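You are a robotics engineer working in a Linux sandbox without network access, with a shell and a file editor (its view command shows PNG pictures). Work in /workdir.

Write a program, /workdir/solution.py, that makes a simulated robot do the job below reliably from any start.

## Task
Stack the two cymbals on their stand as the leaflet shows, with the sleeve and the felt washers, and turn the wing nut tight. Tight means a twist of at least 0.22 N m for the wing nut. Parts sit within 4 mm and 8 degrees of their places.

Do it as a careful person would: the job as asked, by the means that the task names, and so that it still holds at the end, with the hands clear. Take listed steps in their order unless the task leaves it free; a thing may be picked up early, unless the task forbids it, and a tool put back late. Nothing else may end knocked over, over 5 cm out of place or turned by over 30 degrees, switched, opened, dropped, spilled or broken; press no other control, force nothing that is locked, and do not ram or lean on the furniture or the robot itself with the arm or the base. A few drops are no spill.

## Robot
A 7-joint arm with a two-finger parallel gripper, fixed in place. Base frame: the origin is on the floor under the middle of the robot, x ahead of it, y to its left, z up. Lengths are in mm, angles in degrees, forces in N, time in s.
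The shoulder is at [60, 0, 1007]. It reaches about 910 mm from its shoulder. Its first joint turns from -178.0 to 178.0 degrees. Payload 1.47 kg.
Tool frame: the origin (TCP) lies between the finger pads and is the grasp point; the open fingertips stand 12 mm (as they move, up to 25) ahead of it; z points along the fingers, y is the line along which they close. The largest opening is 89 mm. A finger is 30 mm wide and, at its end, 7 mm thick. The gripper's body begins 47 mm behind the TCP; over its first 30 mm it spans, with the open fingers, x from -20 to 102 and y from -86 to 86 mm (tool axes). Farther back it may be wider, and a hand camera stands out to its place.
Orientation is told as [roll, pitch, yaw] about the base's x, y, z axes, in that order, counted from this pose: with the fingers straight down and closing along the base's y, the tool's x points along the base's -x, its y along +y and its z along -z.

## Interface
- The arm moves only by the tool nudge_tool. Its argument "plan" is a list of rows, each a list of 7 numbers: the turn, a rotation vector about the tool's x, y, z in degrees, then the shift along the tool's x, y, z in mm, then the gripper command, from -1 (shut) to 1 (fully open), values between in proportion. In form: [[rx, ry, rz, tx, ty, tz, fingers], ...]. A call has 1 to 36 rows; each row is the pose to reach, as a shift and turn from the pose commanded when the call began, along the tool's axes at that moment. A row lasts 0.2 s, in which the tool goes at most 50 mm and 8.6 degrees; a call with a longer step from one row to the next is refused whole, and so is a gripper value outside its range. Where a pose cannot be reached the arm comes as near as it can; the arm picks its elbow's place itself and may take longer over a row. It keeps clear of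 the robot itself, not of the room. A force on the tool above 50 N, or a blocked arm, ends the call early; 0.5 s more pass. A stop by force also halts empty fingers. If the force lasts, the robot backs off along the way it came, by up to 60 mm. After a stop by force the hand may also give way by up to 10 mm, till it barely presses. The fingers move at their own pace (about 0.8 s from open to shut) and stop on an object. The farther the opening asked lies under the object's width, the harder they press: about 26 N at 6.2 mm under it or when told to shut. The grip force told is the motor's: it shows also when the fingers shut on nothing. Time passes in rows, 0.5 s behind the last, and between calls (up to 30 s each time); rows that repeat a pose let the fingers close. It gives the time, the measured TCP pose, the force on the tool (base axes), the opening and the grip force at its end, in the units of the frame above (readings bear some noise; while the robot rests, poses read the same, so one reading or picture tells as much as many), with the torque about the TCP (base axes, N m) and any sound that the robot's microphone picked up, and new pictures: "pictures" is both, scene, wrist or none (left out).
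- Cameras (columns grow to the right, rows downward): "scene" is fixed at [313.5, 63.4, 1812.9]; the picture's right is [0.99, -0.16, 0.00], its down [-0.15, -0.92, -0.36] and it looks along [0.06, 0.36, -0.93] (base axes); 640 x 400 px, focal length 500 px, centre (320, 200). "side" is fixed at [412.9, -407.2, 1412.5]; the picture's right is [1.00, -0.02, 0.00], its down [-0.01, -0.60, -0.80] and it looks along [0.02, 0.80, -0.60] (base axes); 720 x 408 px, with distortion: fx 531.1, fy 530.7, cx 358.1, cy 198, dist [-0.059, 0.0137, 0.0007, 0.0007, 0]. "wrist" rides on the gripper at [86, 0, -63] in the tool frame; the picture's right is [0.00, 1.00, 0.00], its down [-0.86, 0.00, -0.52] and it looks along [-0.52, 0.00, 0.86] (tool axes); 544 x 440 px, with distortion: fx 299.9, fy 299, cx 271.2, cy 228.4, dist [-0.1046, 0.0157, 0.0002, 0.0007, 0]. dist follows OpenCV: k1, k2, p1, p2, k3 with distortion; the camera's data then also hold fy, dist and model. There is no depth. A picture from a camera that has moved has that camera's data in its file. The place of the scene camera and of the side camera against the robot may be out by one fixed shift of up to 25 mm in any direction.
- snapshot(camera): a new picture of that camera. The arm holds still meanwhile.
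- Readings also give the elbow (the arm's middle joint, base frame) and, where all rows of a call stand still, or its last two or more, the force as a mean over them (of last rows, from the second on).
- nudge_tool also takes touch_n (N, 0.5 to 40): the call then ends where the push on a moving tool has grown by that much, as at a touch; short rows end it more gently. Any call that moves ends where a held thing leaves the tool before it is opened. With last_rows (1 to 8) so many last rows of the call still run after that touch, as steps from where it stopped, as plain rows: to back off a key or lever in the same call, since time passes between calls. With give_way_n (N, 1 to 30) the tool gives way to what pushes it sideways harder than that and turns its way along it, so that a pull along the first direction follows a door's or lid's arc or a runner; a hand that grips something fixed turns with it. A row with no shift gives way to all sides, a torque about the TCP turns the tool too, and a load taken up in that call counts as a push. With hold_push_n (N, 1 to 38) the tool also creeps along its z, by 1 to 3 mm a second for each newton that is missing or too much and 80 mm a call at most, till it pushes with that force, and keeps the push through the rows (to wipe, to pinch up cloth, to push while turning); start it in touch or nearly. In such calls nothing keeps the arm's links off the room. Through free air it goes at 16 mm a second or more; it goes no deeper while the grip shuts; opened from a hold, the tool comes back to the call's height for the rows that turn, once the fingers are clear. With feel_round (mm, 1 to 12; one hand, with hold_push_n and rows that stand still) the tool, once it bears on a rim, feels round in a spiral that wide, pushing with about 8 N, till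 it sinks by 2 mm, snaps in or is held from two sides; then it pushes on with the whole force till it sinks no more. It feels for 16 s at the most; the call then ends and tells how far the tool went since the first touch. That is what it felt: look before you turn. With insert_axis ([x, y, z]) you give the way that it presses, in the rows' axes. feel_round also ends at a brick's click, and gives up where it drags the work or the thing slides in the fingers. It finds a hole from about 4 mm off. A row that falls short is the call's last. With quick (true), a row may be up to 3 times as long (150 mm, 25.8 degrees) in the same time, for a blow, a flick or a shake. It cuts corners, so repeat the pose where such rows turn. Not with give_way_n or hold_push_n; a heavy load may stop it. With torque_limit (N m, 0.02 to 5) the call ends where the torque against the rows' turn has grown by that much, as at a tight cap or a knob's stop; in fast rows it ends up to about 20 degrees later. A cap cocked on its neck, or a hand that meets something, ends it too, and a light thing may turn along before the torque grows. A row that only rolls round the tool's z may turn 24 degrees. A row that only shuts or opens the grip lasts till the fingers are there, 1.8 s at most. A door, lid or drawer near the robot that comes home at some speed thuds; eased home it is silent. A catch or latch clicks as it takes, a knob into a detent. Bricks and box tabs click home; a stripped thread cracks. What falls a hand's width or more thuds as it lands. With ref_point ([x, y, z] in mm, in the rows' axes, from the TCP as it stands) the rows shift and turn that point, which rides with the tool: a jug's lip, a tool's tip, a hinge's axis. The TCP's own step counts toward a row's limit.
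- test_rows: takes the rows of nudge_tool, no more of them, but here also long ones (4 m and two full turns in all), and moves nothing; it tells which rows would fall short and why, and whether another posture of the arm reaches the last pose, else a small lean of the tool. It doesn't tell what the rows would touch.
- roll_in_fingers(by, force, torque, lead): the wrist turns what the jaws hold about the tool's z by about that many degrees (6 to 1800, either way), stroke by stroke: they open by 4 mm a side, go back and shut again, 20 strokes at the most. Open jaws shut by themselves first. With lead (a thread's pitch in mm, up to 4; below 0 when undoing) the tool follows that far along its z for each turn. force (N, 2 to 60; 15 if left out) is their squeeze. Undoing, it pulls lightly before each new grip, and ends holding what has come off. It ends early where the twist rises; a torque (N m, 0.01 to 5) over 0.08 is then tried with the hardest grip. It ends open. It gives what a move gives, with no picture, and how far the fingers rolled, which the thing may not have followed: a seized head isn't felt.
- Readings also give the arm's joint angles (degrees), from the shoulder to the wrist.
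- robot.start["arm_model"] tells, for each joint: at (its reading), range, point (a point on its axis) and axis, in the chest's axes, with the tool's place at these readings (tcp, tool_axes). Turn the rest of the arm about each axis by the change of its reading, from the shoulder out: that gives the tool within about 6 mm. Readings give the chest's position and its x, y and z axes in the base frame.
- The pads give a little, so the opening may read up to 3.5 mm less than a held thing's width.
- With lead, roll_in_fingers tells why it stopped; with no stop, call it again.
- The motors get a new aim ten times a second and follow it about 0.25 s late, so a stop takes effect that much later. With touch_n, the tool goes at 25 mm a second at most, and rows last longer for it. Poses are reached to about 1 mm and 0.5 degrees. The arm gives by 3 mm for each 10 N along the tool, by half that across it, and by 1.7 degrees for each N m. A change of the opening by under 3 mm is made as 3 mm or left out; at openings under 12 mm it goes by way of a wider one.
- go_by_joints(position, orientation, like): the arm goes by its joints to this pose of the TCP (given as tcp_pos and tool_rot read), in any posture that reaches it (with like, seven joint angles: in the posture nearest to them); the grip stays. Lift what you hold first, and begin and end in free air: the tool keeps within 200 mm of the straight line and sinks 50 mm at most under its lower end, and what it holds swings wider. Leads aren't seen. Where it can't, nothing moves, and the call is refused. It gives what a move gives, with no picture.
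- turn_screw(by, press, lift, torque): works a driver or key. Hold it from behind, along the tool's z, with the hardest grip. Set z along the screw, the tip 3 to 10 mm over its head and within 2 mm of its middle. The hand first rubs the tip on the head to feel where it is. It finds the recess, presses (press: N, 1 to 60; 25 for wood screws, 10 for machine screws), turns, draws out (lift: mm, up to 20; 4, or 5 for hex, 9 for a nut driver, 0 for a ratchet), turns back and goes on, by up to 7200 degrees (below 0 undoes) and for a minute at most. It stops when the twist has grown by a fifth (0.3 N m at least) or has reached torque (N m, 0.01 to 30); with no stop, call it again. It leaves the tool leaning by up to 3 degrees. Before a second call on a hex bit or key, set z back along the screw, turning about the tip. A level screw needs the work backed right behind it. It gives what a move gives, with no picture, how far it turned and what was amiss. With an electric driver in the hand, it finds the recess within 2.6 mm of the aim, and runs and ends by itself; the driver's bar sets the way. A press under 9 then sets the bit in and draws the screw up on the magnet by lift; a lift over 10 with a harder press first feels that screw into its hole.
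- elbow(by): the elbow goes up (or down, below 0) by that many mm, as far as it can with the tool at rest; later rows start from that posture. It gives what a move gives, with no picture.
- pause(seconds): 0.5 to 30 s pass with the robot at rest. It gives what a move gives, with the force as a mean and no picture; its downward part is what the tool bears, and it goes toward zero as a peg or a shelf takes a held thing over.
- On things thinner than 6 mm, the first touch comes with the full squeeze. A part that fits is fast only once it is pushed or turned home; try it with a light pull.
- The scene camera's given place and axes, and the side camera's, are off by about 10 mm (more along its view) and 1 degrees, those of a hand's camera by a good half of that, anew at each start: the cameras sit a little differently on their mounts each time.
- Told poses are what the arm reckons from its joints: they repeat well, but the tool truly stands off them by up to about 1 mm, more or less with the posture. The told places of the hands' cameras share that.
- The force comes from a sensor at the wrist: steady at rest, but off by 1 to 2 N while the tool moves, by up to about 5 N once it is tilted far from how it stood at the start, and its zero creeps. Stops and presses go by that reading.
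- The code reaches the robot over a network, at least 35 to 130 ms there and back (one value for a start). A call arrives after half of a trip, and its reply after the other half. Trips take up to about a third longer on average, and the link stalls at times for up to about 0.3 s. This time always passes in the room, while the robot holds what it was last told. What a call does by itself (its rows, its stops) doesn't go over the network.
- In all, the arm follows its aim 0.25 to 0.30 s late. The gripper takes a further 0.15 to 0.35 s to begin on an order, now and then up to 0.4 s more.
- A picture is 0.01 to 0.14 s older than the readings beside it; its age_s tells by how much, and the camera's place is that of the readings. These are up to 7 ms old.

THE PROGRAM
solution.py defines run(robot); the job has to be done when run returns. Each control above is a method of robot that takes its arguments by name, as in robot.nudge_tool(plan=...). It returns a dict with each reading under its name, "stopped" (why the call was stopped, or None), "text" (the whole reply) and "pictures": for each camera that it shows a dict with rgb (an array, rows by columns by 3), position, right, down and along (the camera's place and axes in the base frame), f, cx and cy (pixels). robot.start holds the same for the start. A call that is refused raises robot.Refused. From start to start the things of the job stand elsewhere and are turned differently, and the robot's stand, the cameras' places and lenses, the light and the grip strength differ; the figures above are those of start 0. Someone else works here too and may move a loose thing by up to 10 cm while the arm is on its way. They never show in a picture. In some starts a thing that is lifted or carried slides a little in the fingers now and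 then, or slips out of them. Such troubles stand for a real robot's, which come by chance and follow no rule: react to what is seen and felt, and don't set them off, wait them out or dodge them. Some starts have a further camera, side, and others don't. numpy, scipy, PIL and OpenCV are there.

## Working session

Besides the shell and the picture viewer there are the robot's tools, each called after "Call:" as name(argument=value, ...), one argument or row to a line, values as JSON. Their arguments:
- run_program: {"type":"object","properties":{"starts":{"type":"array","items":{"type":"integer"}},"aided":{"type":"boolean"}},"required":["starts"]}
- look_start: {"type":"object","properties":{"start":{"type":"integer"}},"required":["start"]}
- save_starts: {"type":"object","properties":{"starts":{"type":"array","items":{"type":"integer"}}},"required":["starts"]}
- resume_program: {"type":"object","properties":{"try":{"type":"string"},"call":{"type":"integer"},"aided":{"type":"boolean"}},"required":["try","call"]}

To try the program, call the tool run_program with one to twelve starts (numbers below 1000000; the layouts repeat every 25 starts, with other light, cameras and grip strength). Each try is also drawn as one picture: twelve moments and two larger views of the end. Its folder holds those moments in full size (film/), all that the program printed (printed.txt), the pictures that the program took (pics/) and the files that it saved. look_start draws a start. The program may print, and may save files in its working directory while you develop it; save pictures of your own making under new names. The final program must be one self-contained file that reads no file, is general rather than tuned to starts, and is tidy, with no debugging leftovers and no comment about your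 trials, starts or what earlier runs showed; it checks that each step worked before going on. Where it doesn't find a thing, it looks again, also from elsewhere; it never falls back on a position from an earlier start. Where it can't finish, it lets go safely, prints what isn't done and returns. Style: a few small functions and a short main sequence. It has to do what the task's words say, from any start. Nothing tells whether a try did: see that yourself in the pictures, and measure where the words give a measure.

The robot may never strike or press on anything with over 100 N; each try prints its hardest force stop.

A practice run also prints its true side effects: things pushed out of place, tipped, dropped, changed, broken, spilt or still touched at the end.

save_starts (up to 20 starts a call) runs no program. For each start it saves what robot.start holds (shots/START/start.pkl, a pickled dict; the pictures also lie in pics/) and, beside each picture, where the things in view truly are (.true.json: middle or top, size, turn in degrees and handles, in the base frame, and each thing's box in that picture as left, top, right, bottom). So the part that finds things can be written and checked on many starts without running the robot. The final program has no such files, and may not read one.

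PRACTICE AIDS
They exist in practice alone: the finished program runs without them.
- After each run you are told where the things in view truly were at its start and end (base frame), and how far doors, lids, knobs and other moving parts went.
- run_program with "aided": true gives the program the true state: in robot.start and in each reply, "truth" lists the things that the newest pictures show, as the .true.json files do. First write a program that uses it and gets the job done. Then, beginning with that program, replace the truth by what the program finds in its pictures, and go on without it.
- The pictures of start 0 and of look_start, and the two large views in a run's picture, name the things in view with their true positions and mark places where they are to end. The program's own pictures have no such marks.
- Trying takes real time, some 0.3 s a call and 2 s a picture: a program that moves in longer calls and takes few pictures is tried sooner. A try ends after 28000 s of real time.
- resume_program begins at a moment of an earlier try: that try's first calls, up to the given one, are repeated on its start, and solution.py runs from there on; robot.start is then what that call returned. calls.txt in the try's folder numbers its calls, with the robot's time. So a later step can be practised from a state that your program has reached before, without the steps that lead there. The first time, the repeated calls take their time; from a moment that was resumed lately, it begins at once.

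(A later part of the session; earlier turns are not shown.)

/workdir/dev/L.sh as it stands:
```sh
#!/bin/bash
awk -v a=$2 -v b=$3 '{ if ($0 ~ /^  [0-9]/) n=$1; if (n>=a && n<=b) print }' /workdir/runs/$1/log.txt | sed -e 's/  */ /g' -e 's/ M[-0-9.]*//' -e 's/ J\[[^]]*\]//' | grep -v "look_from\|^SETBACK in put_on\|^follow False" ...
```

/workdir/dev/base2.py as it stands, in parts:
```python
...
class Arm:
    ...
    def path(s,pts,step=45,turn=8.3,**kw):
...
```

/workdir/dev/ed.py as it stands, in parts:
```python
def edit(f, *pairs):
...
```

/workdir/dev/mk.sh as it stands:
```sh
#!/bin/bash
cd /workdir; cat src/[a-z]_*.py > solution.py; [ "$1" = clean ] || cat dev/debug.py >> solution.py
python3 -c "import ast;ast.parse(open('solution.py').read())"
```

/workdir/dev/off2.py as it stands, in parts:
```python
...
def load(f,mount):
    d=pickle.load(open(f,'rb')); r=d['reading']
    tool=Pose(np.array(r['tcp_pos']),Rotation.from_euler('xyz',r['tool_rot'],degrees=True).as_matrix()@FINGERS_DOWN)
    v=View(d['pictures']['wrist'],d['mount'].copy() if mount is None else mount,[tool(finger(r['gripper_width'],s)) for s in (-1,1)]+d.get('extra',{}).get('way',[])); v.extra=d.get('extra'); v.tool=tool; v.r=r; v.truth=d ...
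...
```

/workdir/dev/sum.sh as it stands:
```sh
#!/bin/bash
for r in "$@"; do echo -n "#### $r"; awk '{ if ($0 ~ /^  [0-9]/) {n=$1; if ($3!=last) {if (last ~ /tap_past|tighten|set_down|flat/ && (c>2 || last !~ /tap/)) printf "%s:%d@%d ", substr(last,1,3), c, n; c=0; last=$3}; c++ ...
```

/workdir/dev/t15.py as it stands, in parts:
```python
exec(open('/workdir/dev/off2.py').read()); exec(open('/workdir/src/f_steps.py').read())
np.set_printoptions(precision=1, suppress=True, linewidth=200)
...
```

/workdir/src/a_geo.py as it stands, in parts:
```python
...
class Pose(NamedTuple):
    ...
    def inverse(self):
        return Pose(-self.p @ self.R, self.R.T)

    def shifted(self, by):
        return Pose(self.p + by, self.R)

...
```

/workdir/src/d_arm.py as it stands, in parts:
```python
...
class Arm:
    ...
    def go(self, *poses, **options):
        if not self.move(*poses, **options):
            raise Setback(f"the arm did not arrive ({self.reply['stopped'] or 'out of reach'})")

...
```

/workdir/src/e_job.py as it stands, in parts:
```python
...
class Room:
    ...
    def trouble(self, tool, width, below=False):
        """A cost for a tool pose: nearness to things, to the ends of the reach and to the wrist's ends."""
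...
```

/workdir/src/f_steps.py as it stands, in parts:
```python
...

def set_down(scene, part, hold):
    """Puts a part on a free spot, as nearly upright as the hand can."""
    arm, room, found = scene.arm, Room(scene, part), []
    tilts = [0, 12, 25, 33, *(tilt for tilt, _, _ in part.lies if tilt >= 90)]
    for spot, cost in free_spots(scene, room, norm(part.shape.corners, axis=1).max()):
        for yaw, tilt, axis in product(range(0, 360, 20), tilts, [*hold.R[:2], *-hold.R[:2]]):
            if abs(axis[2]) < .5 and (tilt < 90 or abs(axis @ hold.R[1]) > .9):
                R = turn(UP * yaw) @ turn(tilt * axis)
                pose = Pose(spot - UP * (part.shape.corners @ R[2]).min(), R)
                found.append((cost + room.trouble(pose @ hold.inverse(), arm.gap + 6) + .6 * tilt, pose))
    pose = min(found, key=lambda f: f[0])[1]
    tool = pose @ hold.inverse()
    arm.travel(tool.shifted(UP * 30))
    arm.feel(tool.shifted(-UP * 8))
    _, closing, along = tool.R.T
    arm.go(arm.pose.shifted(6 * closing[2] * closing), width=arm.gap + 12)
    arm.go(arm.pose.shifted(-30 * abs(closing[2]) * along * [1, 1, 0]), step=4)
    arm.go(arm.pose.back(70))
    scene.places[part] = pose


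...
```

```bash
cd /workdir && cat dev/debug.py; cat dev/ed.py
```

```text
# ---- practice only ----
import pickle, time, sys
np.set_printoptions(precision=1, suppress=True, linewidth=200)
LOG = open('log.txt', 'w'); DBG = dict(n=0, part=None, arm=None, truth=[])
def log(*a): print(*a, file=LOG, flush=True)
TN = {'sleeve': ('cymbal sleeve', 22), 'red felt': ('red felt washer', 6), 'first black felt': ('black felt washer', 6), 'second black felt': ('black felt washer', 6),
      'wing nut': ('wing nut', 11.5), 'large cymbal': ('large cymbal', -9), 'small cymbal': ('small cymbal', -7.5)}
def true_of(part, near):
    L = [t for t in DBG['truth'] if t['name'] == TN[part.name][0]]
    return min(L, key=lambda t: norm(t['centre'] - near)) if L else None
def versus(part, pose):
    t = true_of(part, pose.p)
    return '' if t is None else f"err {pose(UP * TN[part.name][1]) - t['centre']} tilt {angle(pose.R[:, 2], UP):.1f}/{t['tilt']} roll {90 - angle(pose.R[:, 0], UP):.0f}"
def short(s): return '' if not s else 'TOUCH' if 'changed by as much' in s else s[:90]
_read = Arm.read
def read(self, r):
    _read(self, r); DBG['arm'] = self; DBG['n'] += 1
    if r.get('truth'): DBG['truth'] = r['truth']
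    f = sys._getframe(1)
    while f.f_code.co_name in ('move', 'go', 'feel', 'grip', 'read', 'travel', 'screw', 'wrapped', 'lower'): f = f.f_back
    t = true_of(DBG['part'], self.pose.p) if DBG['part'] else None
    extra = f"| {t['centre']} t{t['tilt']} hand {self.pose.inverse()(np.array(t['centre']))}" if t and self.width < 80 else ''
    log(f"  {DBG['n'] - 1} {r['time_s']:.0f}s {f.f_code.co_name} {self.pose.p} tw{twist(self.pose).round().astype(int)} F{r['contact_force']} M{r['moment'][2]} w{self.gap}/{r['grasp_force']} J{np.round(r['joint angles']).astype(int)[[2, 4, 5, 6]]} {short(r['stopped'])} {r.get('sound') or ''} {extra}")
Arm.read = read
def look(self, in_the_way=()):
    r = self.robot.snapshot(camera='wrist'); DBG['n'] += 1
    if r.get('truth'): DBG['truth'] = r['truth']
    f = sys._getframe(1); f = f.f_back if f.f_code.co_name == 'look_from' else f; f = f.f_back if f.f_code.co_name in ('look_at_stand', 'look_at') else f
    r['reading'] = {k: v for k, v in self.reply.items() if k != 'pictures'}; r['mount'] = self.mount.copy()
    r['extra'] = dict(part=DBG['part'] and DBG['part'].name, hold=tuple(f.f_locals['hold']) if f.f_locals.get('hold') is not None else None, stand=DBG.get('scene') and DBG['scene'].stand, way=list(in_the_way))
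    pickle.dump(r, open(f"{DBG['n'] - 1:03d}_{f.f_code.co_name}.pkl", 'wb'))
    return View(r['pictures']['wrist'], self.mount, [*(self.pose(finger(self.gap, s)) for s in (-1, 1)), *in_the_way])
Arm.look = look
def wrap(owner, name, after=None, before=None):
    old = owner[name] if isinstance(owner, dict) else getattr(owner, name)
    def wrapped(*a, **k):
        if before: before(*a)
        try: out = old(*a, **k)
        except Setback as e: log('SETBACK in', name, e); raise
        if after:
            s = after(out, *a, **k)
            if s: log(s)
        return out
    if isinstance(owner, dict): owner[name] = wrapped
    else: setattr(owner, name, wrapped)
G = globals()
def _b(scene, part, *a): DBG['part'] = part; DBG['scene'] = scene; log('==', part.name)
wrap(G, 'put_on', before=_b)
wrap(G, 'set_down')
wrap(Scene, 'find_stand', lambda o, s: f'stand {s.stand} mount {s.arm.mount}')
wrap(Scene, 'follow_stand', lambda o, s, v, l: f'follow {o} {s.stand} score {score(s.stack, v, Pose(s.stand)):.2f} fit {fit(s.stack, v, Pose(s.stand), (0,0,0,30,30,0)).p - s.stand}')
wrap(Scene, 'survey', lambda o, s: 'survey ' + ' '.join(f'{p.name[:7]}{q.p.round()}' for p, q in s.places.items()))
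wrap(Scene, 'locate', lambda o, s, p: f'located {p.name} {o.p} {versus(p, o)}')
wrap(G, 'recognise', lambda o, p, v, *a, **k: k.get('tries') and f'recognise {o[0]:.2f} {o[1].p} tilt {angle(o[1].R[:, 2], UP):.1f}')

wrap(G, 'best', lambda o, sc, p, w: f'way width {o[1].width} off axis {angle(o[2].R[:, 2], -UP):.0f}' if not p.rim else '')
import os, glob
if os.path.exists('/workdir/dev/resume.txt'):
    def run(robot):
        d, n = open('/workdir/dev/resume.txt').read().split()
        arm = Arm(robot); scene = Scene(arm); V = []
        for f in sorted(glob.glob(f'/workdir/runs/{d}/*survey.pkl'))[:5]:
            e = pickle.load(open(f, 'rb')); r = e['reading']; arm.mount[:] = e['mount']
            tool = Pose(np.array(r['tcp_pos']), Rotation.from_euler('xyz', r['tool_rot'], degrees=True).as_matrix() @ FINGERS_DOWN)
            V.append(View(e['pictures']['wrist'], arm.mount, [tool(finger(r['gripper_width'], s)) for s in (-1, 1)]))
        scene.stand = e['extra']['stand']; scene.map_table(*mosaic(V, 749)[:2])
        scene.stand = pickle.load(open(sorted(glob.glob(f'/workdir/runs/{d}/*locate.pkl'))[-1], 'rb'))['extra']['stand']
        for part in STACK[2], STACK[4]: scene.guess_cymbal(part, V)
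        for part in STACK[:int(n)]:
            scene.done.append(part); scene.stack = Shape(*scene.stack.pieces, *(piece + UP * part.seat for piece in part.shape.pieces))
        for part in STACK[int(n):]:
            if not persist(scene, part): print('Not done', part.name); break
            scene.add(part)
def edit(f, *pairs):
    f='/workdir/src/'+f if '/' not in f else f; s=open(f).read()
    for a,b in pairs:
        if isinstance(a,tuple):
            i=s.index(a[0]); j=s.index(a[1],i) if a[1] else len(s); s=s[:i]+b+s[j:]
        else:
            assert s.count(a)==1,(f,a,s.count(a)); s=s.replace(a,b)
    open(f,'w').write(s)
```

```bash
cd /workdir && ls runs | tail -12; dev/sum.sh 027_start131; dev/L.sh 027_start131 0 60 200
```

```text
023_start119
024_start101
025_start101
025_start106
025_start113
025_start118
025_start122
025_start124
025_start131
025_start143
026_start131
027_start131
#### 027_start131
wing: r.43 set:5@28 r.44 set:5@47 r.42 set:5@66 r.52 [-0.8 0.3 16.5] tap:12@96 r.54 tig:75@182 r.44 
 0 454s __init__ [545.7 401. 957.4] tw[ 16 -14 77] F[0.4, -0.1, -0.7] w88.8/0.0 
== wing nut
survey wing nu[659. 321. 752.]
recognise 0.43 [659.7 321. 751.5] tilt 89.1
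located wing nut [659.7 321. 751.5] err [-0.3 1.3 1.7] tilt 89.1/90 roll -18
way width 12.2 off axis 90
 17 494s pick_small [645.9 290.2 844.5] tw[ 14 16 -19] F[0.5, -0.1, -0.6] w20.7/0.0 | [652.0, 328.0, 750.0] t90 hand [ -0.5 -3.9 101.9]
 18 495s pick_small [647.9 298.3 825.6] tw[ 14 16 -19] F[0.3, -0.1, -0.7] w20.7/0.2 | [652.0, 328.0, 750.0] t90 hand [-1.1 -3.1 81.3]
 19 499s pick_small [652.4 315.9 779.8] tw[ 13 17 -17] F[0.5, -0.1, -0.6] w20.7/0.2 | [652.0, 328.0, 750.0] t90 hand [-1.9 -2.9 32. ]
 20 500s pick_small [652.4 315.8 779.9] tw[ 13 17 -17] F[0.5, -0.2, -0.5] w13.2/27.5 | [652.0, 328.0, 750.0] t89 hand [-1.8 -3. 32.1]
 21 502s pick_small [651.5 311.6 790.7] tw[ 14 17 -17] F[0.4, -0.1, -1.2] w13.2/27.8 | [651.0, 324.0, 761.0] t89 hand [-1.7 -3.2 32. ]
 22 503s pick_small [646. 291.2 844.3] tw[ 13 17 -19] F[0.5, -0.2, -1.2] w13.2/27.9 | [645.0, 303.0, 814.0] t89 hand [-2.5 -3.2 32.3]
 23 508s set_down [495.7 231.2 798.3] tw[57 4 7] F[0.4, -0.1, -1.0] w13.2/28.1 | [484.0, 258.0, 784.0] t42 hand [-1.8 -3.9 32.3]
 24 511s set_down [496. 232.2 769.5] tw[57 4 7] F[0.2, -0.2, -1.1] w13.2/27.8 TOUCH | [484.0, 258.0, 756.0] t36 hand [-2.4 -4.1 31.1]
 25 512s set_down [494.6 234.7 773.7] tw[57 4 8] F[0.3, -0.2, -0.8] w25.2/0.0 | [478.0, 276.0, 749.0] t129 hand [-1.4 -3.5 50.8]
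 26 514s set_down [501.7 216.5 775.5] tw[57 3 6] F[-2.1, 2.9, 3.2] w24.3/0.0 | [478.0, 276.0, 749.0] t129 hand [ -1.8 -12.9 68.1]
 27 515s set_down [522.4 159.2 812. ] tw[57 -1 -1] F[0.3, -0.3, -0.7] w25.2/0.1 | [478.0, 276.0, 749.0] t129 hand [ -1.7 -15.2 139.1]
== wing nut
 29 519s untwist [ 473.1 243.3 1060. ] tw[0 0 0] F[0.3, -0.4, -0.8] w25.2/0.1 | [478.0, 276.0, 749.0] t129 hand [ 20.3 -25.7 311. ]
recognise 0.44 [481.2 268.6 757.3] tilt 129.2
located wing nut [481.2 268.6 757.4] err [0.4 1.1 1.1] tilt 129.2/129 roll 1
way width 48.5 off axis 130
 36 537s pick_small [479. 280. 835.4] tw[ 2 0 -73] F[0.3, -0.3, -0.8] w57.6/0.0 | [478.0, 276.0, 749.0] t129 hand [-4.7 -0.2 86.4]
 37 538s pick_small [478.7 280.6 815.8] tw[ 2 0 -73] F[0.4, -0.3, -0.8] w57.6/0.0 | [478.0, 276.0, 749.0] t129 hand [-5.2 -0.6 66.8]
 38 542s pick_small [478.3 280.9 766.4] tw[ 1 1 -74] F[0.7, 0.1, 1.8] w57.6/0.0 | [478.0, 276.0, 749.0] t129 hand [-4.9 -1.6 17.3]
 39 543s pick_small [478.3 281. 765.9] tw[ 2 0 -74] F[0.4, -0.3, 0.9] w49.2/24.2 | [480.0, 276.0, 749.0] t129 hand [-5.6 0.4 16.8]
 40 545s pick_small [478.2 280.6 777.9] tw[ 1 0 -74] F[-0.2, -0.6, -0.2] w49.2/24.1 | [480.0, 276.0, 761.0] t129 hand [-5.2 0.6 16.8]
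 41 546s pick_small [478.6 280.9 835. ] tw[ 1 0 -73] F[0.4, -0.2, -1.3] w49.2/24.0 | [480.0, 276.0, 819.0] t129 hand [-5.3 0.2 15.9]
 42 552s set_down [364.6 479.8 795. ] tw[-3 40 7] F[0.4, -0.1, -1.2] w49.2/24.3 | [369.0, 485.0, 779.0] t90 hand [-5.1 0.1 16.6]
 43 555s set_down [365.2 480.3 767.5] tw[-3 40 7] F[0.6, 0.2, -0.2] w49.2/24.1 TOUCH | [369.0, 486.0, 751.0] t90 hand [-5.4 -0.7 17. ]
 44 556s set_down [365.2 480.2 767.5] tw[-3 40 7] F[0.6, 0.1, -0.7] w61.2/0.1 | [367.0, 488.0, 750.0] t90 hand [-5.8 -3.6 18. ]
 45 558s set_down [365.2 480.2 767.5] tw[-3 40 7] F[0.5, 0.0, -0.7] w61.2/0.1 | [367.0, 488.0, 750.0] t90 hand [-5.8 -3.6 18. ]
 46 559s set_down [334.8 445.6 820.8] tw[-3 40 8] F[0.5, -0.2, -0.8] w61.2/0.0 | [367.0, 488.0, 750.0] t90 hand [-4.5 -2.7 88.4]
== wing nut
 48 563s untwist [ 316.5 406.1 1060. ] tw[0 0 0] F[1.0, 0.2, -1.0] w61.2/0.2 | [367.0, 488.0, 750.0] t90 hand [ 96.2 -0.7 310. ]
recognise 0.42 [358.6 480.3 752.3] tilt 94.9
located wing nut [358.6 480.3 752.6] err [-0.6 0.7 1.6] tilt 94.9/90 roll -19
way width 12.2 off axis 90
 55 581s pick_small [343.8 513. 845. ] tw[ -9 -20 -76] F[0.7, -0.5, -0.8] w21.3/0.0 | [367.0, 488.0, 750.0] t90 hand [ -0.1 5.7 100.8]
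 56 582s pick_small [348.6 507.8 826.8] tw[ -9 -19 -77] F[0.7, -0.3, -0.8] w21.3/0.0 | [367.0, 488.0, 750.0] t90 hand [-0.4 4.7 81.3]
 57 586s pick_small [357.2 492.8 780.4] tw[ -9 -20 -78] F[0.7, -0.1, -1.0] w21.3/0.0 | [367.0, 488.0, 750.0] t90 hand [ 0.2 5.7 31.8]
 58 588s pick_small [357.1 493. 780.7] tw[ -9 -20 -78] F[0.8, 0.0, -0.2] w13.2/28.0 | [367.0, 488.0, 750.0] t89 hand [ 0.2 5.9 32.1]
 59 590s pick_small [354.8 497. 791. ] tw[ -9 -20 -78] F[0.7, -0.2, -1.3] w13.2/28.0 | [365.0, 492.0, 760.0] t89 hand [ 0.1 6.2 32.4]
 60 591s pick_small [343.9 513.1 845.9] tw[ -9 -19 -76] F[0.7, -0.3, -1.2] w13.2/28.0 | [354.0, 509.0, 815.0] t88 hand [ 0.5 6.3 32.2]
```

```bash
cd /workdir && dev/L.sh 027_start131 61 100 200; cat runs/027_start131/printed.txt | tail -30; ls runs/027_start131 | head -50
```

```text
 61 597s set_down [326. 406.1 798.2] tw[-57 2 -3] F[0.6, -0.3, -1.0] w13.2/27.9 | [352.0, 391.0, 786.0] t27 hand [-0.1 6.3 31.8]
 62 600s set_down [324.8 406.8 767.5] tw[-57 1 -3] F[0.3, -0.2, -0.2] w13.2/28.0 TOUCH | [351.0, 392.0, 755.0] t27 hand [ 0.2 6. 32. ]
 63 601s set_down [326.7 406. 771.9] tw[-57 2 -3] F[0.5, -0.3, -0.9] w25.2/0.4 | [351.0, 395.0, 755.0] t25 hand [ 2.6 0.4 31.5]
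 64 603s set_down [309.2 416.4 772. ] tw[-57 0 -1] F[0.6, -0.4, -0.8] w25.2/0.0 | [345.0, 395.0, 752.0] t0 hand [-0.7 6.1 45.8]
 65 604s set_down [257.8 445.4 809.8] tw[-57 -3 6] F[0.6, -0.5, -0.9] w25.2/0.0 | [345.0, 395.0, 752.0] t0 hand [ -0.2 6.8 115.9]
== wing nut
 67 608s untwist [ 339.6 389.9 1059.8] tw[0 0 0] F[0.6, -0.4, -1.1] w25.2/0.0 | [345.0, 395.0, 752.0] t0 hand [ 7.3 1.4 307.8]
recognise 0.52 [345.1 396.2 740.9] tilt 0.9
located wing nut [345.3 396.2 740.9] err [0.3 1.2 0.4] tilt 0.0/0 roll 0
way width 21 off axis 0
 74 624s pick_small [345.5 396.8 838.4] tw[ 0 0 -5] F[0.7, -0.3, -0.7] w30.3/0.0 | [345.0, 395.0, 752.0] t0 hand [-1.7 0.6 86.4]
 75 625s pick_small [345.3 395.3 818.5] tw[ 0 0 -4] F[0.5, -0.1, -0.9] w30.3/0.0 | [345.0, 395.0, 752.0] t0 hand [-0.5 0.1 66.5]
 76 629s pick_small [345.4 396.3 768.6] tw[ 0 0 -5] F[0.6, 0.0, -0.8] w30.3/0.1 | [345.0, 395.0, 752.0] t0 hand [-1.3 0.4 16.6]
 77 630s pick_small [345.3 396.3 768.5] tw[ 0 0 -5] F[0.4, -0.4, -0.8] w20.7/28.0 | [345.0, 396.0, 752.0] t0 hand [-0.5 -0.2 16.5]
 78 632s pick_small [345. 396.7 780.7] tw[ 0 0 -5] F[0.6, -0.1, -1.4] w20.7/28.3 | [345.0, 396.0, 764.0] t0 hand [-0.7 0.3 16.7]
 79 634s pick_small [345.2 396.2 839. ] tw[ 0 0 -4] F[0.5, -0.2, -1.3] w20.7/27.6 | [345.0, 395.0, 822.0] t0 hand [-1.1 0.5 17. ]
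 80 638s hover_over_rod [531.2 418.9 965.5] tw[ 0 0 -120] F[0.5, -0.3, -1.2] w20.7/28.3 | [532.0, 419.0, 949.0] t0 hand [-0.8 0.3 16.5]
 82 639s onto_rod [530.8 423.6 960.1] tw[ 0 0 -120] F[0.5, -0.2, -1.1] w20.7/28.2 | [532.0, 423.0, 943.0] t0 hand [-1.4 -0.2 17.1]
 83 642s onto_rod [531.3 423.5 935.2] tw[ 0 0 -120] F[0.3, -0.3, -0.5] w20.7/28.1 TOUCH | [533.0, 423.0, 918.0] t0 hand [-1.8 0.1 17.2]
 84 643s tap_past [530.1 418.1 938.5] tw[ -1 0 -120] F[0.5, -0.1, -1.2] w20.7/27.4 | [531.0, 418.0, 922.0] t1 hand [-0.8 0.1 16.5]
 85 645s tap_past [530. 418.3 934.4] tw[ 0 0 -120] F[0.0, -0.2, -1.0] w20.7/28.1 TOUCH | [531.0, 418.0, 918.0] t0 hand [-1.1 0.1 16.4]
 86 646s tap_past [530.5 419. 938.5] tw[ 0 0 -120] F[0.5, -0.1, -1.3] w20.7/27.3 | [531.0, 419.0, 922.0] t0 hand [-0.5 0.2 16.5]
 87 647s tap_past [531.6 418.5 935. ] tw[ 0 0 -120] F[0.3, -0.3, -0.7] w20.7/27.8 TOUCH | [533.0, 418.0, 918.0] t0 hand [-1.5 -0.2 17. ]
 88 648s tap_past [529.9 418.6 938.8] tw[ 0 0 -120] F[0.5, -0.1, -1.3] w20.7/27.9 | [531.0, 418.0, 922.0] t1 hand [-1.1 -0.2 16.8]
 89 650s tap_past [530.2 419.9 934.9] tw[ 0 0 -120] F[0.3, -0.3, -0.3] w20.7/27.9 TOUCH | [531.0, 420.0, 918.0] t1 hand [-0.8 0.4 16.9]
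 90 651s tap_past [529.3 419.3 938.4] tw[ 0 0 -120] F[0.5, -0.3, -1.4] w20.7/28.2 | [530.0, 419.0, 922.0] t0 hand [-0.8 -0.1 16.4]
 91 652s tap_past [529.7 419.5 935. ] tw[ 0 0 -120] F[0.5, -0.2, -0.4] w20.7/27.3 TOUCH | [531.0, 419.0, 918.0] t0 hand [-1.4 -0.1 17. ]
 92 654s tap_past [528.7 417.3 938.5] tw[ 0 -1 -120] F[0.6, -0.2, -1.4] w20.7/27.5 | [530.0, 417.0, 922.0] t1 hand [-1.2 0.2 16.5]
 93 655s tap_past [528.5 418.4 934.2] tw[ 0 0 -120] F[0.7, -1.4, -1.4] w20.7/27.3 TOUCH | [530.0, 418.0, 917.0] t1 hand [-1.4 0.2 17.2]
 94 656s tap_past [529.4 417.7 938.3] tw[ 0 0 -120] F[0.5, -0.2, -1.4] w20.7/27.8 | [531.0, 417.0, 921.0] t0 hand [-1.8 -0.3 17.3]
 95 657s tap_past [529. 417.5 931.1] tw[ 0 0 -120] F[0.5, -0.2, -0.7] w20.7/27.7 TOUCH | [530.0, 417.0, 914.0] t0 hand [-1.1 -0.2 17.1]
 96 664s thread_on [530.4 416.6 930. ] tw[ 0 0 110] F[1.1, -2.9, 1.3] w20.7/28.4 | [530.0, 417.0, 913.0] t0 hand [-0.5 0.2 17. ]
 97 666s let_go [528.8 417.4 928.9] tw[ 0 0 110] F[0.7, -0.2, -0.9] w62.4/0.0 | [530.0, 417.0, 913.0] t0 hand [ 0.8 -1.1 15.9]
 98 667s let_go [529.1 417.4 969. ] tw[ 0 0 110] F[0.6, -0.3, -0.9] w62.4/0.1 | [530.0, 417.0, 913.0] t0 hand [ 0.8 -1. 56. ]
== wing nut
 100 670s untwist [ 405.6 332.8 1060.1] tw[0 0 0] F[0.7, -0.2, -0.8] w62.4/0.1 | [530.0, 417.0, 913.0] t0 hand [147.2 25.8 147.9]

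002_survey.pkl
004_survey.pkl
006_survey.pkl
008_survey.pkl
010_survey.pkl
012_locate.pkl
014_locate.pkl
016_locate.pkl
031_locate.pkl
033_locate.pkl
035_locate.pkl
050_locate.pkl
052_locate.pkl
054_locate.pkl
069_locate.pkl
071_locate.pkl
073_locate.pkl
081_hover_over_rod.pkl
102_locate.pkl
104_locate.pkl
106_locate.pkl
185_locate.pkl
187_locate.pkl
189_locate.pkl
calls.txt
film
film.png
log.txt
pics
printed.txt
solution.py
```

```bash
cd /workdir && python3 - <<'E'
import pickle,glob
for f in sorted(glob.glob('runs/027_start131/*.pkl')):
    e=pickle.load(open(f,'rb'))
    print(f[-16:], [(t['name'],t.get('centre') or t.get('top'),t.get('turn')) for t in e.get('truth',[]) if 'board' in t['name'] or 'post' in t['name']])
E
cat runs/027_start131/printed.txt
```

```text
1/002_survey.pkl [('felt board', [263.0, 639.0, 779.0], None)]
1/004_survey.pkl [('felt board', [263.0, 639.0, 779.0], None)]
1/006_survey.pkl [('cymbal board', [703.0, 193.0, 779.0], None)]
1/008_survey.pkl [('cymbal board', [703.0, 193.0, 779.0], None)]
1/010_survey.pkl [('cymbal board', [703.0, 193.0, 779.0], None)]
1/012_locate.pkl [('cymbal board', [703.0, 193.0, 779.0], None)]
1/014_locate.pkl [('cymbal board', [703.0, 193.0, 779.0], None)]
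1/016_locate.pkl [('cymbal board', [703.0, 193.0, 779.0], None)]
1/031_locate.pkl [('cymbal board', [706.0, 190.0, 779.0], None)]
1/033_locate.pkl [('cymbal board', [706.0, 190.0, 779.0], None)]
1/035_locate.pkl [('cymbal board', [706.0, 190.0, 779.0], None)]
1/050_locate.pkl [('felt board', [263.0, 639.0, 779.0], None)]
1/052_locate.pkl [('felt board', [263.0, 639.0, 779.0], None)]
1/054_locate.pkl [('felt board', [263.0, 639.0, 779.0], None)]
1/069_locate.pkl [('felt board', [263.0, 639.0, 779.0], None), ('cymbal board', [706.0, 190.0, 779.0], None)]
1/071_locate.pkl [('felt board', [263.0, 639.0, 779.0], None), ('cymbal board', [706.0, 190.0, 779.0], None)]
1/073_locate.pkl [('felt board', [263.0, 639.0, 779.0], None), ('cymbal board', [706.0, 190.0, 779.0], None)]
ver_over_rod.pkl [('cymbal board', [706.0, 190.0, 779.0], None), ('felt board', [263.0, 639.0, 779.0], None)]
1/102_locate.pkl [('cymbal board', [706.0, 190.0, 779.0], None), ('felt board', [263.0, 639.0, 779.0], None)]
1/104_locate.pkl [('cymbal board', [706.0, 190.0, 779.0], None), ('felt board', [263.0, 639.0, 779.0], None)]
1/106_locate.pkl [('cymbal board', [706.0, 190.0, 779.0], None), ('felt board', [263.0, 639.0, 779.0], None)]
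1/185_locate.pkl [('cymbal board', [706.0, 190.0, 779.0], None), ('felt board', [263.0, 639.0, 779.0], None)]
1/187_locate.pkl [('cymbal board', [706.0, 190.0, 779.0], None), ('felt board', [263.0, 639.0, 779.0], None)]
1/189_locate.pkl [('cymbal board', [706.0, 190.0, 779.0], None), ('felt board', [263.0, 639.0, 779.0], None)]
```

View /workdir/runs/027_start131/film.png

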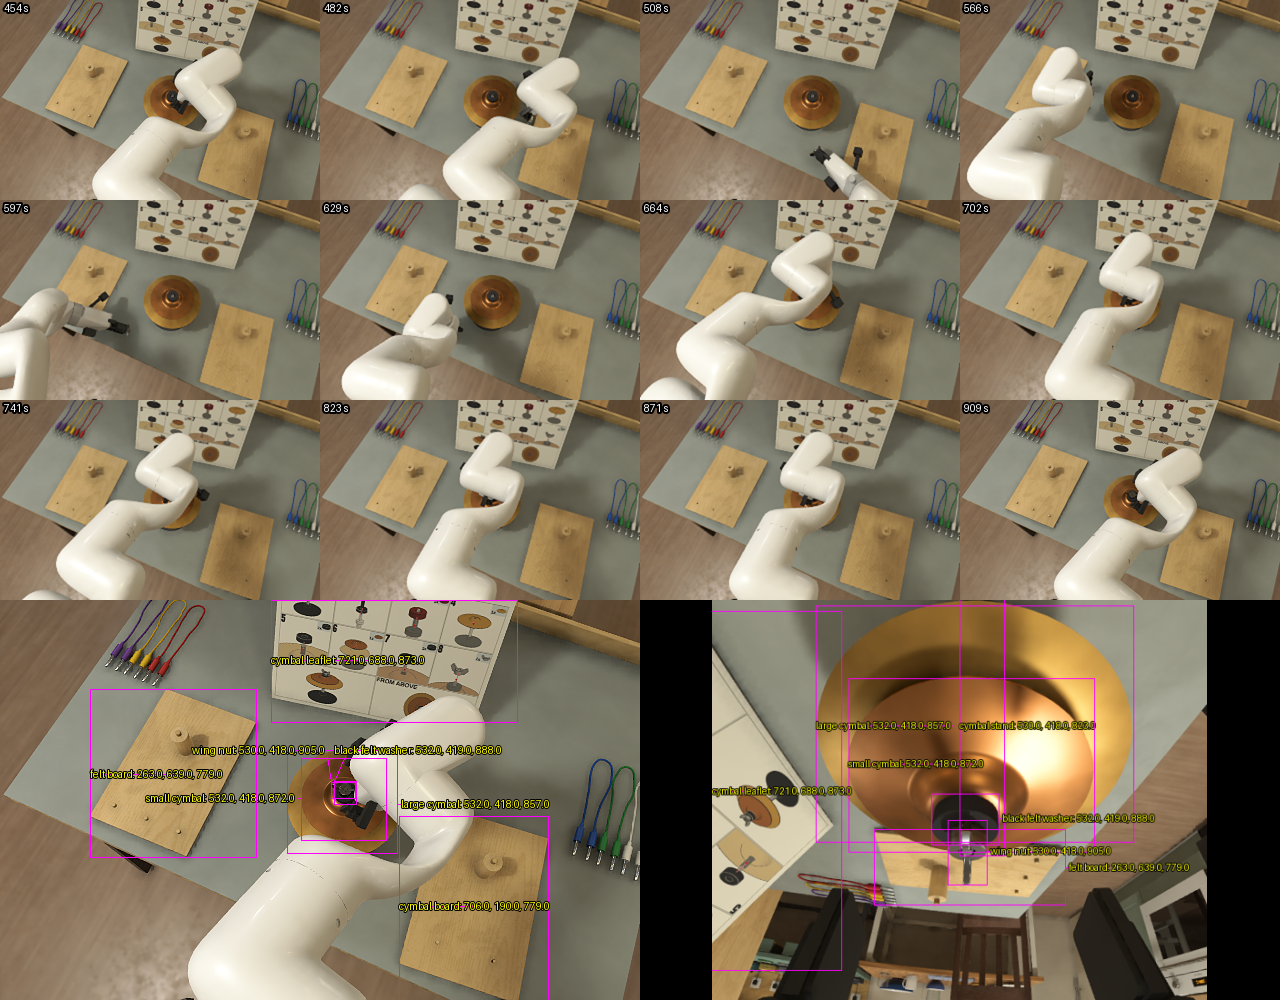

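```bash
cd /workdir && cat > /tmp/e.py <<'E'
import sys; sys.path.insert(0,'/workdir/dev')
from ed import edit
edit('f_steps.py',
("""                found.append((cost + room.trouble(pose @ hold.inverse(), arm.gap + 6) + .6 * tilt, pose))
""","""                tool = pose @ hold.inverse()
                found.append((cost + .6 * tilt + max(room.trouble(t, arm.gap + 6) for t in (tool, withdrawn(tool))), pose))
"""),
("""    _, closing, along = tool.R.T
    arm.go(arm.pose.shifted(6 * closing[2] * closing), width=arm.gap + 12)
    arm.go(arm.pose.shifted(-30 * abs(closing[2]) * along * [1, 1, 0]), step=4)
""","""    arm.go(arm.pose.shifted(6 * tool.R[2, 1] * tool.R[:, 1]), width=arm.gap + 12)
    arm.go(withdrawn(arm.pose), step=4)
"""),
("""def set_down(""","""def withdrawn(tool):
    \"\"\"The tool drawn back on the level, as far as it takes to get a lower finger out from under a part.\"\"\"
    return tool.shifted(-30 * abs(tool.R[2, 1]) * tool.R[:, 2] * [1, 1, 0])


def set_down("""))
E
python3 /tmp/e.py; dev/mk.sh; grep -n "^==" runs/025_start143/log.txt | head -30; grep -n -B3 -m1 "== wing" runs/025_start143/log.txt | cut -c1-100; grep -n "snapshot" runs/025_start143/calls.txt | sed -n 60,90p; echo "025_start143 6" > dev/resume.txt
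```

```text
16:== sleeve
47:== sleeve
54:== red felt
84:== red felt
91:== large cymbal
121:== large cymbal
130:== first black felt
160:== first black felt
167:== small cymbal
197:== small cymbal
206:== second black felt
236:== second black felt
243:== wing nut
252:== wing nut
261:== wing nut
270:== wing nut
279:== wing nut
288:== wing nut
297:== wing nut
308:== wing nut
317:== wing nut
326:== wing nut
335:== wing nut
344:== wing nut
355:== wing nut
364:== wing nut
373:== wing nut
382:== wing nut
240-recognise 0.69 [556.9 294.5 883.8] tilt 0.3
241-located second black felt [556.9 294.5 883.7] err [-0.1  0.5  0.7] tilt 0.0/0
242-follow False [556.9 294.3 740.9] score 0.65 fit [-0.1 -0.9 -0. ]
243:== wing nut
253:253 462.2 s snapshot
255:255 465.1 s snapshot
259:259 476.4 s snapshot
261:261 479.4 s snapshot
263:263 482.1 s snapshot
267:267 493.6 s snapshot
269:269 496.4 s snapshot
271:271 499.1 s snapshot
275:275 510.5 s snapshot
277:277 513.3 s snapshot
279:279 516.1 s snapshot
283:283 527.5 s snapshot
285:285 530.3 s snapshot
287:287 533.0 s snapshot
291:291 544.4 s snapshot
293:293 547.2 s snapshot
295:295 550.0 s snapshot
301:301 562.9 s snapshot
303:303 565.7 s snapshot
305:305 568.5 s snapshot
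309:309 579.8 s snapshot
311:311 582.5 s snapshot
313:313 585.3 s snapshot
317:317 596.8 s snapshot
319:319 599.6 s snapshot
321:321 602.3 s snapshot
325:325 613.8 s snapshot
327:327 616.6 s snapshot
329:329 619.4 s snapshot
333:333 630.9 s snapshot
335:335 633.7 s snapshot
```

```bash
cd /workdir && sed -n 232,246p runs/025_start143/log.txt | cut -c1-120; ls runs/025_start143/*.pkl | sed -n 40,70p | tr '\n' ' '
```

```text
  240 439s centred [558.  294.2 925.9] tw[0 0 0] F[-0.3, 0.0, -0.7] M0.0 w30.7/7.7 J[10 -5 64  3]   | [557.0, 294.0, 904
  241 441s thread_on [557.7 294.3 910.6] tw[0 0 0] F[-0.3, -0.2, 0.1] M0.0 w30.7/7.7 J[10 -5 61  3] TOUCH  | [557.0, 294
  242 442s let_go [557.7 294.3 910.5] tw[0 0 0] F[-0.2, 0.0, -0.3] M0.0 w46.4/0.1 J[10 -5 61  3]   | [557.0, 294.0, 889.
  243 443s let_go [557.9 294.4 951.2] tw[0 0 0] F[-0.1, 0.0, -0.7] M0.0 w46.4/0.0 J[11 -4 67  3]   | [557.0, 294.0, 889.
== second black felt
  244 447s look_from [544.7 314.6 955.8] tw[-16 -14 -77] F[-0.6, 0.7, -0.3] M0.01 w89.0/0.1 J[ 19 -29  75 -58]   
  246 450s look_from [556.9 293.9 970.5] tw[0 0 0] F[-0.3, 0.0, -0.5] M0.0 w89.0/0.0 J[11 -4 70  3]   
  248 453s look_from [569.2 274.3 956.8] tw[ 16 -14  77] F[0.0, -0.8, -0.6] M-0.02 w89.0/0.0 J[ 3 20 72 64]   
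recognise 0.69 [556.9 294.5 883.8] tilt 0.3
located second black felt [556.9 294.5 883.7] err [-0.1  0.5  0.7] tilt 0.0/0
follow False [556.9 294.3 740.9] score 0.65 fit [-0.1 -0.9 -0. ]
== wing nut
  250 459s look_from [812.9  -9.6 874.2] tw[ -9  13 -69] F[-0.6, 0.2, -0.1] M-0.01 w89.0/0.0 J[ 10 -10  55 -66]   
  252 462s look_from [814.7  -8.8 874.2] tw[ 0 15  0] F[-0.7, 0.2, 0.0] M-0.01 w89.0/0.0 J[-2  2 55 -1]   
  254 465s look_from [813.9  -9.7 875.2] tw[ 9 13 70] F[-0.5, 0.4, 0.0] M-0.01 w89.0/0.0 J[-14  13  56  65]   
runs/025_start143/145_locate.pkl runs/025_start143/153_hover_over_rod.pkl runs/025_start143/171_locate.pkl runs/025_start143/173_locate.pkl runs/025_start143/175_locate.pkl runs/025_start143/177_locate.pkl runs/025_start143/179_locate.pkl runs/025_start143/181_locate.pkl runs/025_start143/189_hover_over_rod.pkl runs/025_start143/209_locate.pkl runs/025_start143/211_locate.pkl runs/025_start143/213_locate.pkl runs/025_start143/215_locate.pkl runs/025_start143/217_locate.pkl runs/025_start143/219_locate.pkl runs/025_start143/227_hover_over_rod.pkl runs/025_start143/245_locate.pkl runs/025_start143/247_locate.pkl runs/025_start143/249_locate.pkl runs/025_start143/251_locate.pkl runs/025_start143/253_locate.pkl runs/025_start143/255_locate.pkl runs/025_start143/259_locate.pkl runs/025_start143/261_locate.pkl runs/025_start143/263_locate.pkl runs/025_start143/267_locate.pkl runs/025_start143/269_locate.pkl runs/025_start143/271_locate.pkl runs/025_start143/275_locate.pkl runs/025_start143/277_locate.pkl runs/025_start143/279_locate.pkl 
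```

Call:
resume_program(
  try="025_start143",
  call=249,
  aided=true,
)

```text
start 143: the program ran to its end; ended at 854 s after 165 calls; force stops 0; side effects: none; picture: runs/028_start143/film.png
truly, at the start (base frame, mm): cymbal stand middle [557.0, 294.0, 823.0], turned -19.0 degrees; cymbal sleeve middle [732.0, -90.0, 771.0], turned 111.0 degrees; red felt washer middle [334.0, 359.0, 755.0], turned -173.0 degrees; large cymbal middle [385.0, 541.0, 800.0], turned -45.0 degrees; black felt washer middle [148.0, 524.0, 746.0], turned -148.0 degrees; small cymbal middle [822.0, 111.0, 801.0], turned -47.0 degrees; black felt washer middle [506.0, 474.0, 746.0], turned -133.0 degrees; wing nut middle [866.0, -29.0, 749.0], turned -121.0 degrees
truly, at the end (base frame, mm): cymbal stand middle [557.0, 294.0, 823.0], turned -19.0 degrees; cymbal sleeve middle [557.0, 294.0, 867.0], turned 151.0 degrees; red felt washer middle [558.0, 293.0, 861.0], turned 162.0 degrees; large cymbal middle [557.0, 293.0, 857.0], turned -75.0 degrees; black felt washer middle [558.0, 295.0, 888.0], turned 166.0 degrees; small cymbal middle [557.0, 293.0, 872.0], turned -11.0 degrees; black felt washer middle [557.0, 293.0, 874.0], turned -75.0 degrees; wing nut middle [557.0, 294.0, 905.0], turned -146.0 degrees; cymbal leaflet middle [818.0, 496.0, 873.0], turned -51.0 degrees; cymbal board middle [782.0, 74.0, 779.0], turned -47.0 degrees; felt board middle [353.0, 510.0, 779.0], turned -45.0 degrees
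```

```bash
cd /workdir && dev/sum.sh 028_start143; dev/L.sh 028_start143 0 70 170; rm dev/resume.txt
```

```text
#### 028_start143
wing: r.50 set:5@28 r.41 set:5@47 r.50 [ 0. -0.2 16.4] r.58 tig:82@158 r.50 
 0 453s __init__ [569.1 274.3 957. ] tw[ 16 -14 77] F[-0.1, -0.9, -0.5] w89.0/0.1 
== wing nut
survey wing nu[858. -24. 758.]
recognise 0.50 [857.5 -23.7 757.9] tilt 129.7
located wing nut [857.5 -23.7 756.8] err [-1. 0.7 0.5] tilt 129.7/129 roll -0
way width 48.5 off axis 170
 17 493s pick_small [825.2 -4.3 822.4] tw[-11 39 29] F[-0.1, 1.4, 0.1] w57.9/0.2 | [866.0, -29.0, 749.0] t129 hand [-10.9 0. 86.8]
 18 494s pick_small [836.8 -11.9 806.1] tw[-11 39 29] F[-0.2, 1.4, 0.1] w57.9/0.0 | [866.0, -29.0, 749.0] t129 hand [-11. -0.5 65.5]
 19 498s pick_small [864.6 -27.2 769.2] tw[-10 39 28] F[-0.3, 1.5, -0.1] w57.9/0.1 | [866.0, -29.0, 749.0] t129 hand [-11.4 0.8 16.8]
 20 500s pick_small [864.6 -27.2 769.5] tw[-10 39 28] F[-0.4, 1.4, 0.2] w49.3/22.9 | [866.0, -28.0, 749.0] t129 hand [-12. -0.1 16.7]
 21 502s pick_small [858.5 -23.2 778.9] tw[-10 39 28] F[-0.1, 1.5, -0.7] w49.3/22.7 | [860.0, -24.0, 758.0] t129 hand [-12.2 -0.1 17.1]
 22 503s pick_small [825. -4.7 821.5] tw[-11 39 29] F[-0.1, 1.4, -0.4] w49.3/23.2 | [826.0, -5.0, 801.0] t129 hand [-12.5 -0.3 16.3]
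 23 512s set_down [543.9 129.4 798.5] tw[ 29 55 -50] F[1.1, -1.2, 0.0] w49.3/23.2 | [547.0, 137.0, 780.0] t110 hand [-11.8 0.3 16.4]
 24 515s set_down [544. 128.7 769.2] tw[ 29 55 -50] F[1.2, -1.2, -0.1] w49.3/23.1 TOUCH | [547.0, 137.0, 750.0] t113 hand [-12.2 -0.1 17.2]
 25 517s set_down [544. 128.8 769.3] tw[ 29 55 -50] F[1.1, -1.2, 0.4] w61.1/0.0 | [542.0, 133.0, 750.0] t90 hand [-15.1 -3.4 12.4]
 26 518s set_down [542.9 128.4 769.3] tw[ 29 55 -50] F[1.2, -1.2, 0.3] w61.1/0.1 | [542.0, 133.0, 750.0] t90 hand [-14.7 -2.5 13.1]
 27 519s set_down [522.6 71.9 804.3] tw[ 32 54 -55] F[1.2, -1.2, 0.1] w61.1/0.0 | [542.0, 133.0, 750.0] t90 hand [-15.1 -2.9 82.6]
== wing nut
 29 524s untwist [ 524.8 121.6 1059.8] tw[0 0 0] F[-0.2, -0.3, -0.3] w61.1/0.1 | [542.0, 133.0, 750.0] t90 hand [ 20.6 -7.7 309.7]
recognise 0.41 [537.5 122.4 751.3] tilt 92.3
located wing nut [537.5 122.4 751.7] err [-0.4 0.1 1.2] tilt 92.3/90 roll -18
way width 12.2 off axis 90
 36 539s pick_small [505.9 126.9 845.1] tw[ 2 19 34] F[-0.4, 0.2, 0.0] w20.8/0.1 | [542.0, 133.0, 750.0] t90 hand [ 1.3 -4.8 101.8]
 37 540s pick_small [514.2 126.5 826.5] tw[ 2 20 35] F[-0.4, 0.1, 0.3] w20.8/0.0 | [542.0, 133.0, 750.0] t90 hand [-0.9 -5.1 81.5]
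 38 544s pick_small [529.6 128.2 779.5] tw[ 2 20 34] F[-0.3, 0.1, 0.3] w20.8/0.0 | [542.0, 133.0, 750.0] t90 hand [ 0.5 -4.6 32. ]
 39 546s pick_small [529.6 128.3 779.7] tw[ 2 20 34] F[-0.2, 0.2, 0.6] w13.1/28.5 | [542.0, 132.0, 750.0] t90 hand [ 0.8 -3.5 32.2]
 40 548s pick_small [525.6 127.5 791. ] tw[ 2 20 34] F[-0.2, 0.1, -0.4] w13.1/28.0 | [538.0, 132.0, 761.0] t90 hand [ 0.4 -4.2 32.5]
 41 549s pick_small [506.3 127.3 844.3] tw[ 2 20 34] F[-0.4, 0.2, -0.4] w13.1/28.2 | [519.0, 132.0, 815.0] t90 hand [ 0.8 -4.6 31.9]
 42 555s set_down [549.6 104.8 798.5] tw[57 -4 -7] F[1.4, -2.2, -0.5] w13.1/27.6 | [540.0, 133.0, 785.0] t37 hand [ 0.6 -5. 32.3]
 43 558s set_down [549.6 105.1 769.5] tw[57 -4 -7] F[1.2, -2.1, 0.2] w13.1/28.0 TOUCH | [540.0, 133.0, 756.0] t37 hand [ 0.4 -4.9 32.1]
 44 559s set_down [548.5 108.5 773.3] tw[57 -4 -7] F[1.5, -2.2, -0.4] w25.3/0.2 | [540.0, 132.0, 755.0] t34 hand [-0. 1.6 30.9]
 45 561s set_down [555.8 88.1 773.4] tw[57 -5 -9] F[1.1, -1.8, 0.0] w25.3/0.1 | [542.0, 124.0, 752.0] t0 hand [-0.8 -3.1 43.9]
 46 562s set_down [575.2 32.3 811.3] tw[ 56 -8 -15] F[1.2, -2.0, -0.1] w25.3/0.1 | [542.0, 124.0, 752.0] t0 hand [ -0.2 -3.8 114.1]
== wing nut
 48 566s untwist [ 524.6 121.5 1060.1] tw[0 0 0] F[0.0, -0.4, -0.2] w25.3/0.1 | [542.0, 124.0, 752.0] t0 hand [ 18.5 2. 308. ]
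recognise 0.50 [542.5 124.3 740.4] tilt 2.3
located wing nut [542.1 124.1 740.5] err [ 0.1 0.1 -0. ] tilt 0.0/0 roll 0
way width 21 off axis 0
 55 582s pick_small [542.5 123.4 838.6] tw[ 0 0 -4] F[-0.3, -0.3, -0.2] w30.1/0.0 | [542.0, 124.0, 752.0] t0 hand [ 0. -1. 86.6]
 56 584s pick_small [541.7 124.3 818.2] tw[ 0 0 -4] F[0.1, -0.3, 0.1] w30.1/0.1 | [542.0, 124.0, 752.0] t0 hand [ 0.1 0.4 66.2]
 57 588s pick_small [542.5 124.5 768.1] tw[ 0 0 -4] F[0.1, -0.5, -0.2] w30.1/0.1 | [542.0, 124.0, 752.0] t0 hand [-0.7 0.3 16.1]
 58 589s pick_small [542.4 124.4 768.2] tw[ 0 0 -4] F[-0.1, -0.5, 0.1] w20.8/27.9 | [542.0, 124.0, 752.0] t0 hand [-0.5 0.3 16.2]
 59 591s pick_small [542.9 125.2 780.5] tw[ 0 0 -4] F[-0.1, -0.3, -0.7] w20.8/27.6 | [543.0, 125.0, 764.0] t0 hand [ 0. 0.2 16.5]
 60 592s pick_small [541.7 123.5 838.3] tw[ 0 0 -4] F[0.1, -0.3, -0.9] w20.8/28.1 | [541.0, 123.0, 822.0] t0 hand [-0.8 0.3 16.3]
 61 598s hover_over_rod [556.1 294.2 964.4] tw[ 0 0 -120] F[0.0, -0.1, -0.6] w20.8/27.7 | [556.0, 294.0, 948.0] t0 hand [ 0. -0.2 16.4]
 63 599s onto_rod [559.2 298.2 961.7] tw[ 0 0 -120] F[-0.1, -0.4, -0.5] w20.8/28.1 | [559.0, 298.0, 945.0] t0 hand [-0. -0.3 16.7]
 64 602s onto_rod [559.3 299.1 934.6] tw[ 0 0 -120] F[-0.3, -0.4, 0.6] w20.8/27.9 TOUCH | [560.0, 299.0, 918.0] t0 hand [-0.6 0.3 16.6]
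 65 603s tap_past [556.5 294.6 938.1] tw[ 0 0 -120] F[-0.1, -0.2, -0.6] w20.8/27.4 | [557.0, 295.0, 922.0] t0 hand [-0.2 0.6 16.1]
 66 605s tap_past [556.7 294. 930.5] tw[ 0 0 -120] F[-0.2, -0.6, 0.1] w20.8/27.5 TOUCH | [557.0, 294.0, 914.0] t0 hand [-0.3 0.1 16.5]
 67 611s thread_on [557.2 293.5 929.7] tw[ 0 0 110] F[-0.4, -0.5, 2.7] w20.8/28.3 | [557.0, 294.0, 913.0] t0 hand [-0.6 0.1 16.7]
 68 613s let_go [556.8 293.2 928.5] tw[ 0 0 110] F[-0.2, -0.5, -0.2] w62.4/0.2 | [557.0, 294.0, 913.0] t0 hand [-0.8 -0.3 15.5]
 69 614s let_go [557.5 293.9 969.1] tw[ 0 0 110] F[-0.2, -0.5, -0.1] w62.4/0.0 | [557.0, 294.0, 913.0] t0 hand [-0.4 0.7 56.1]
== wing nut
```

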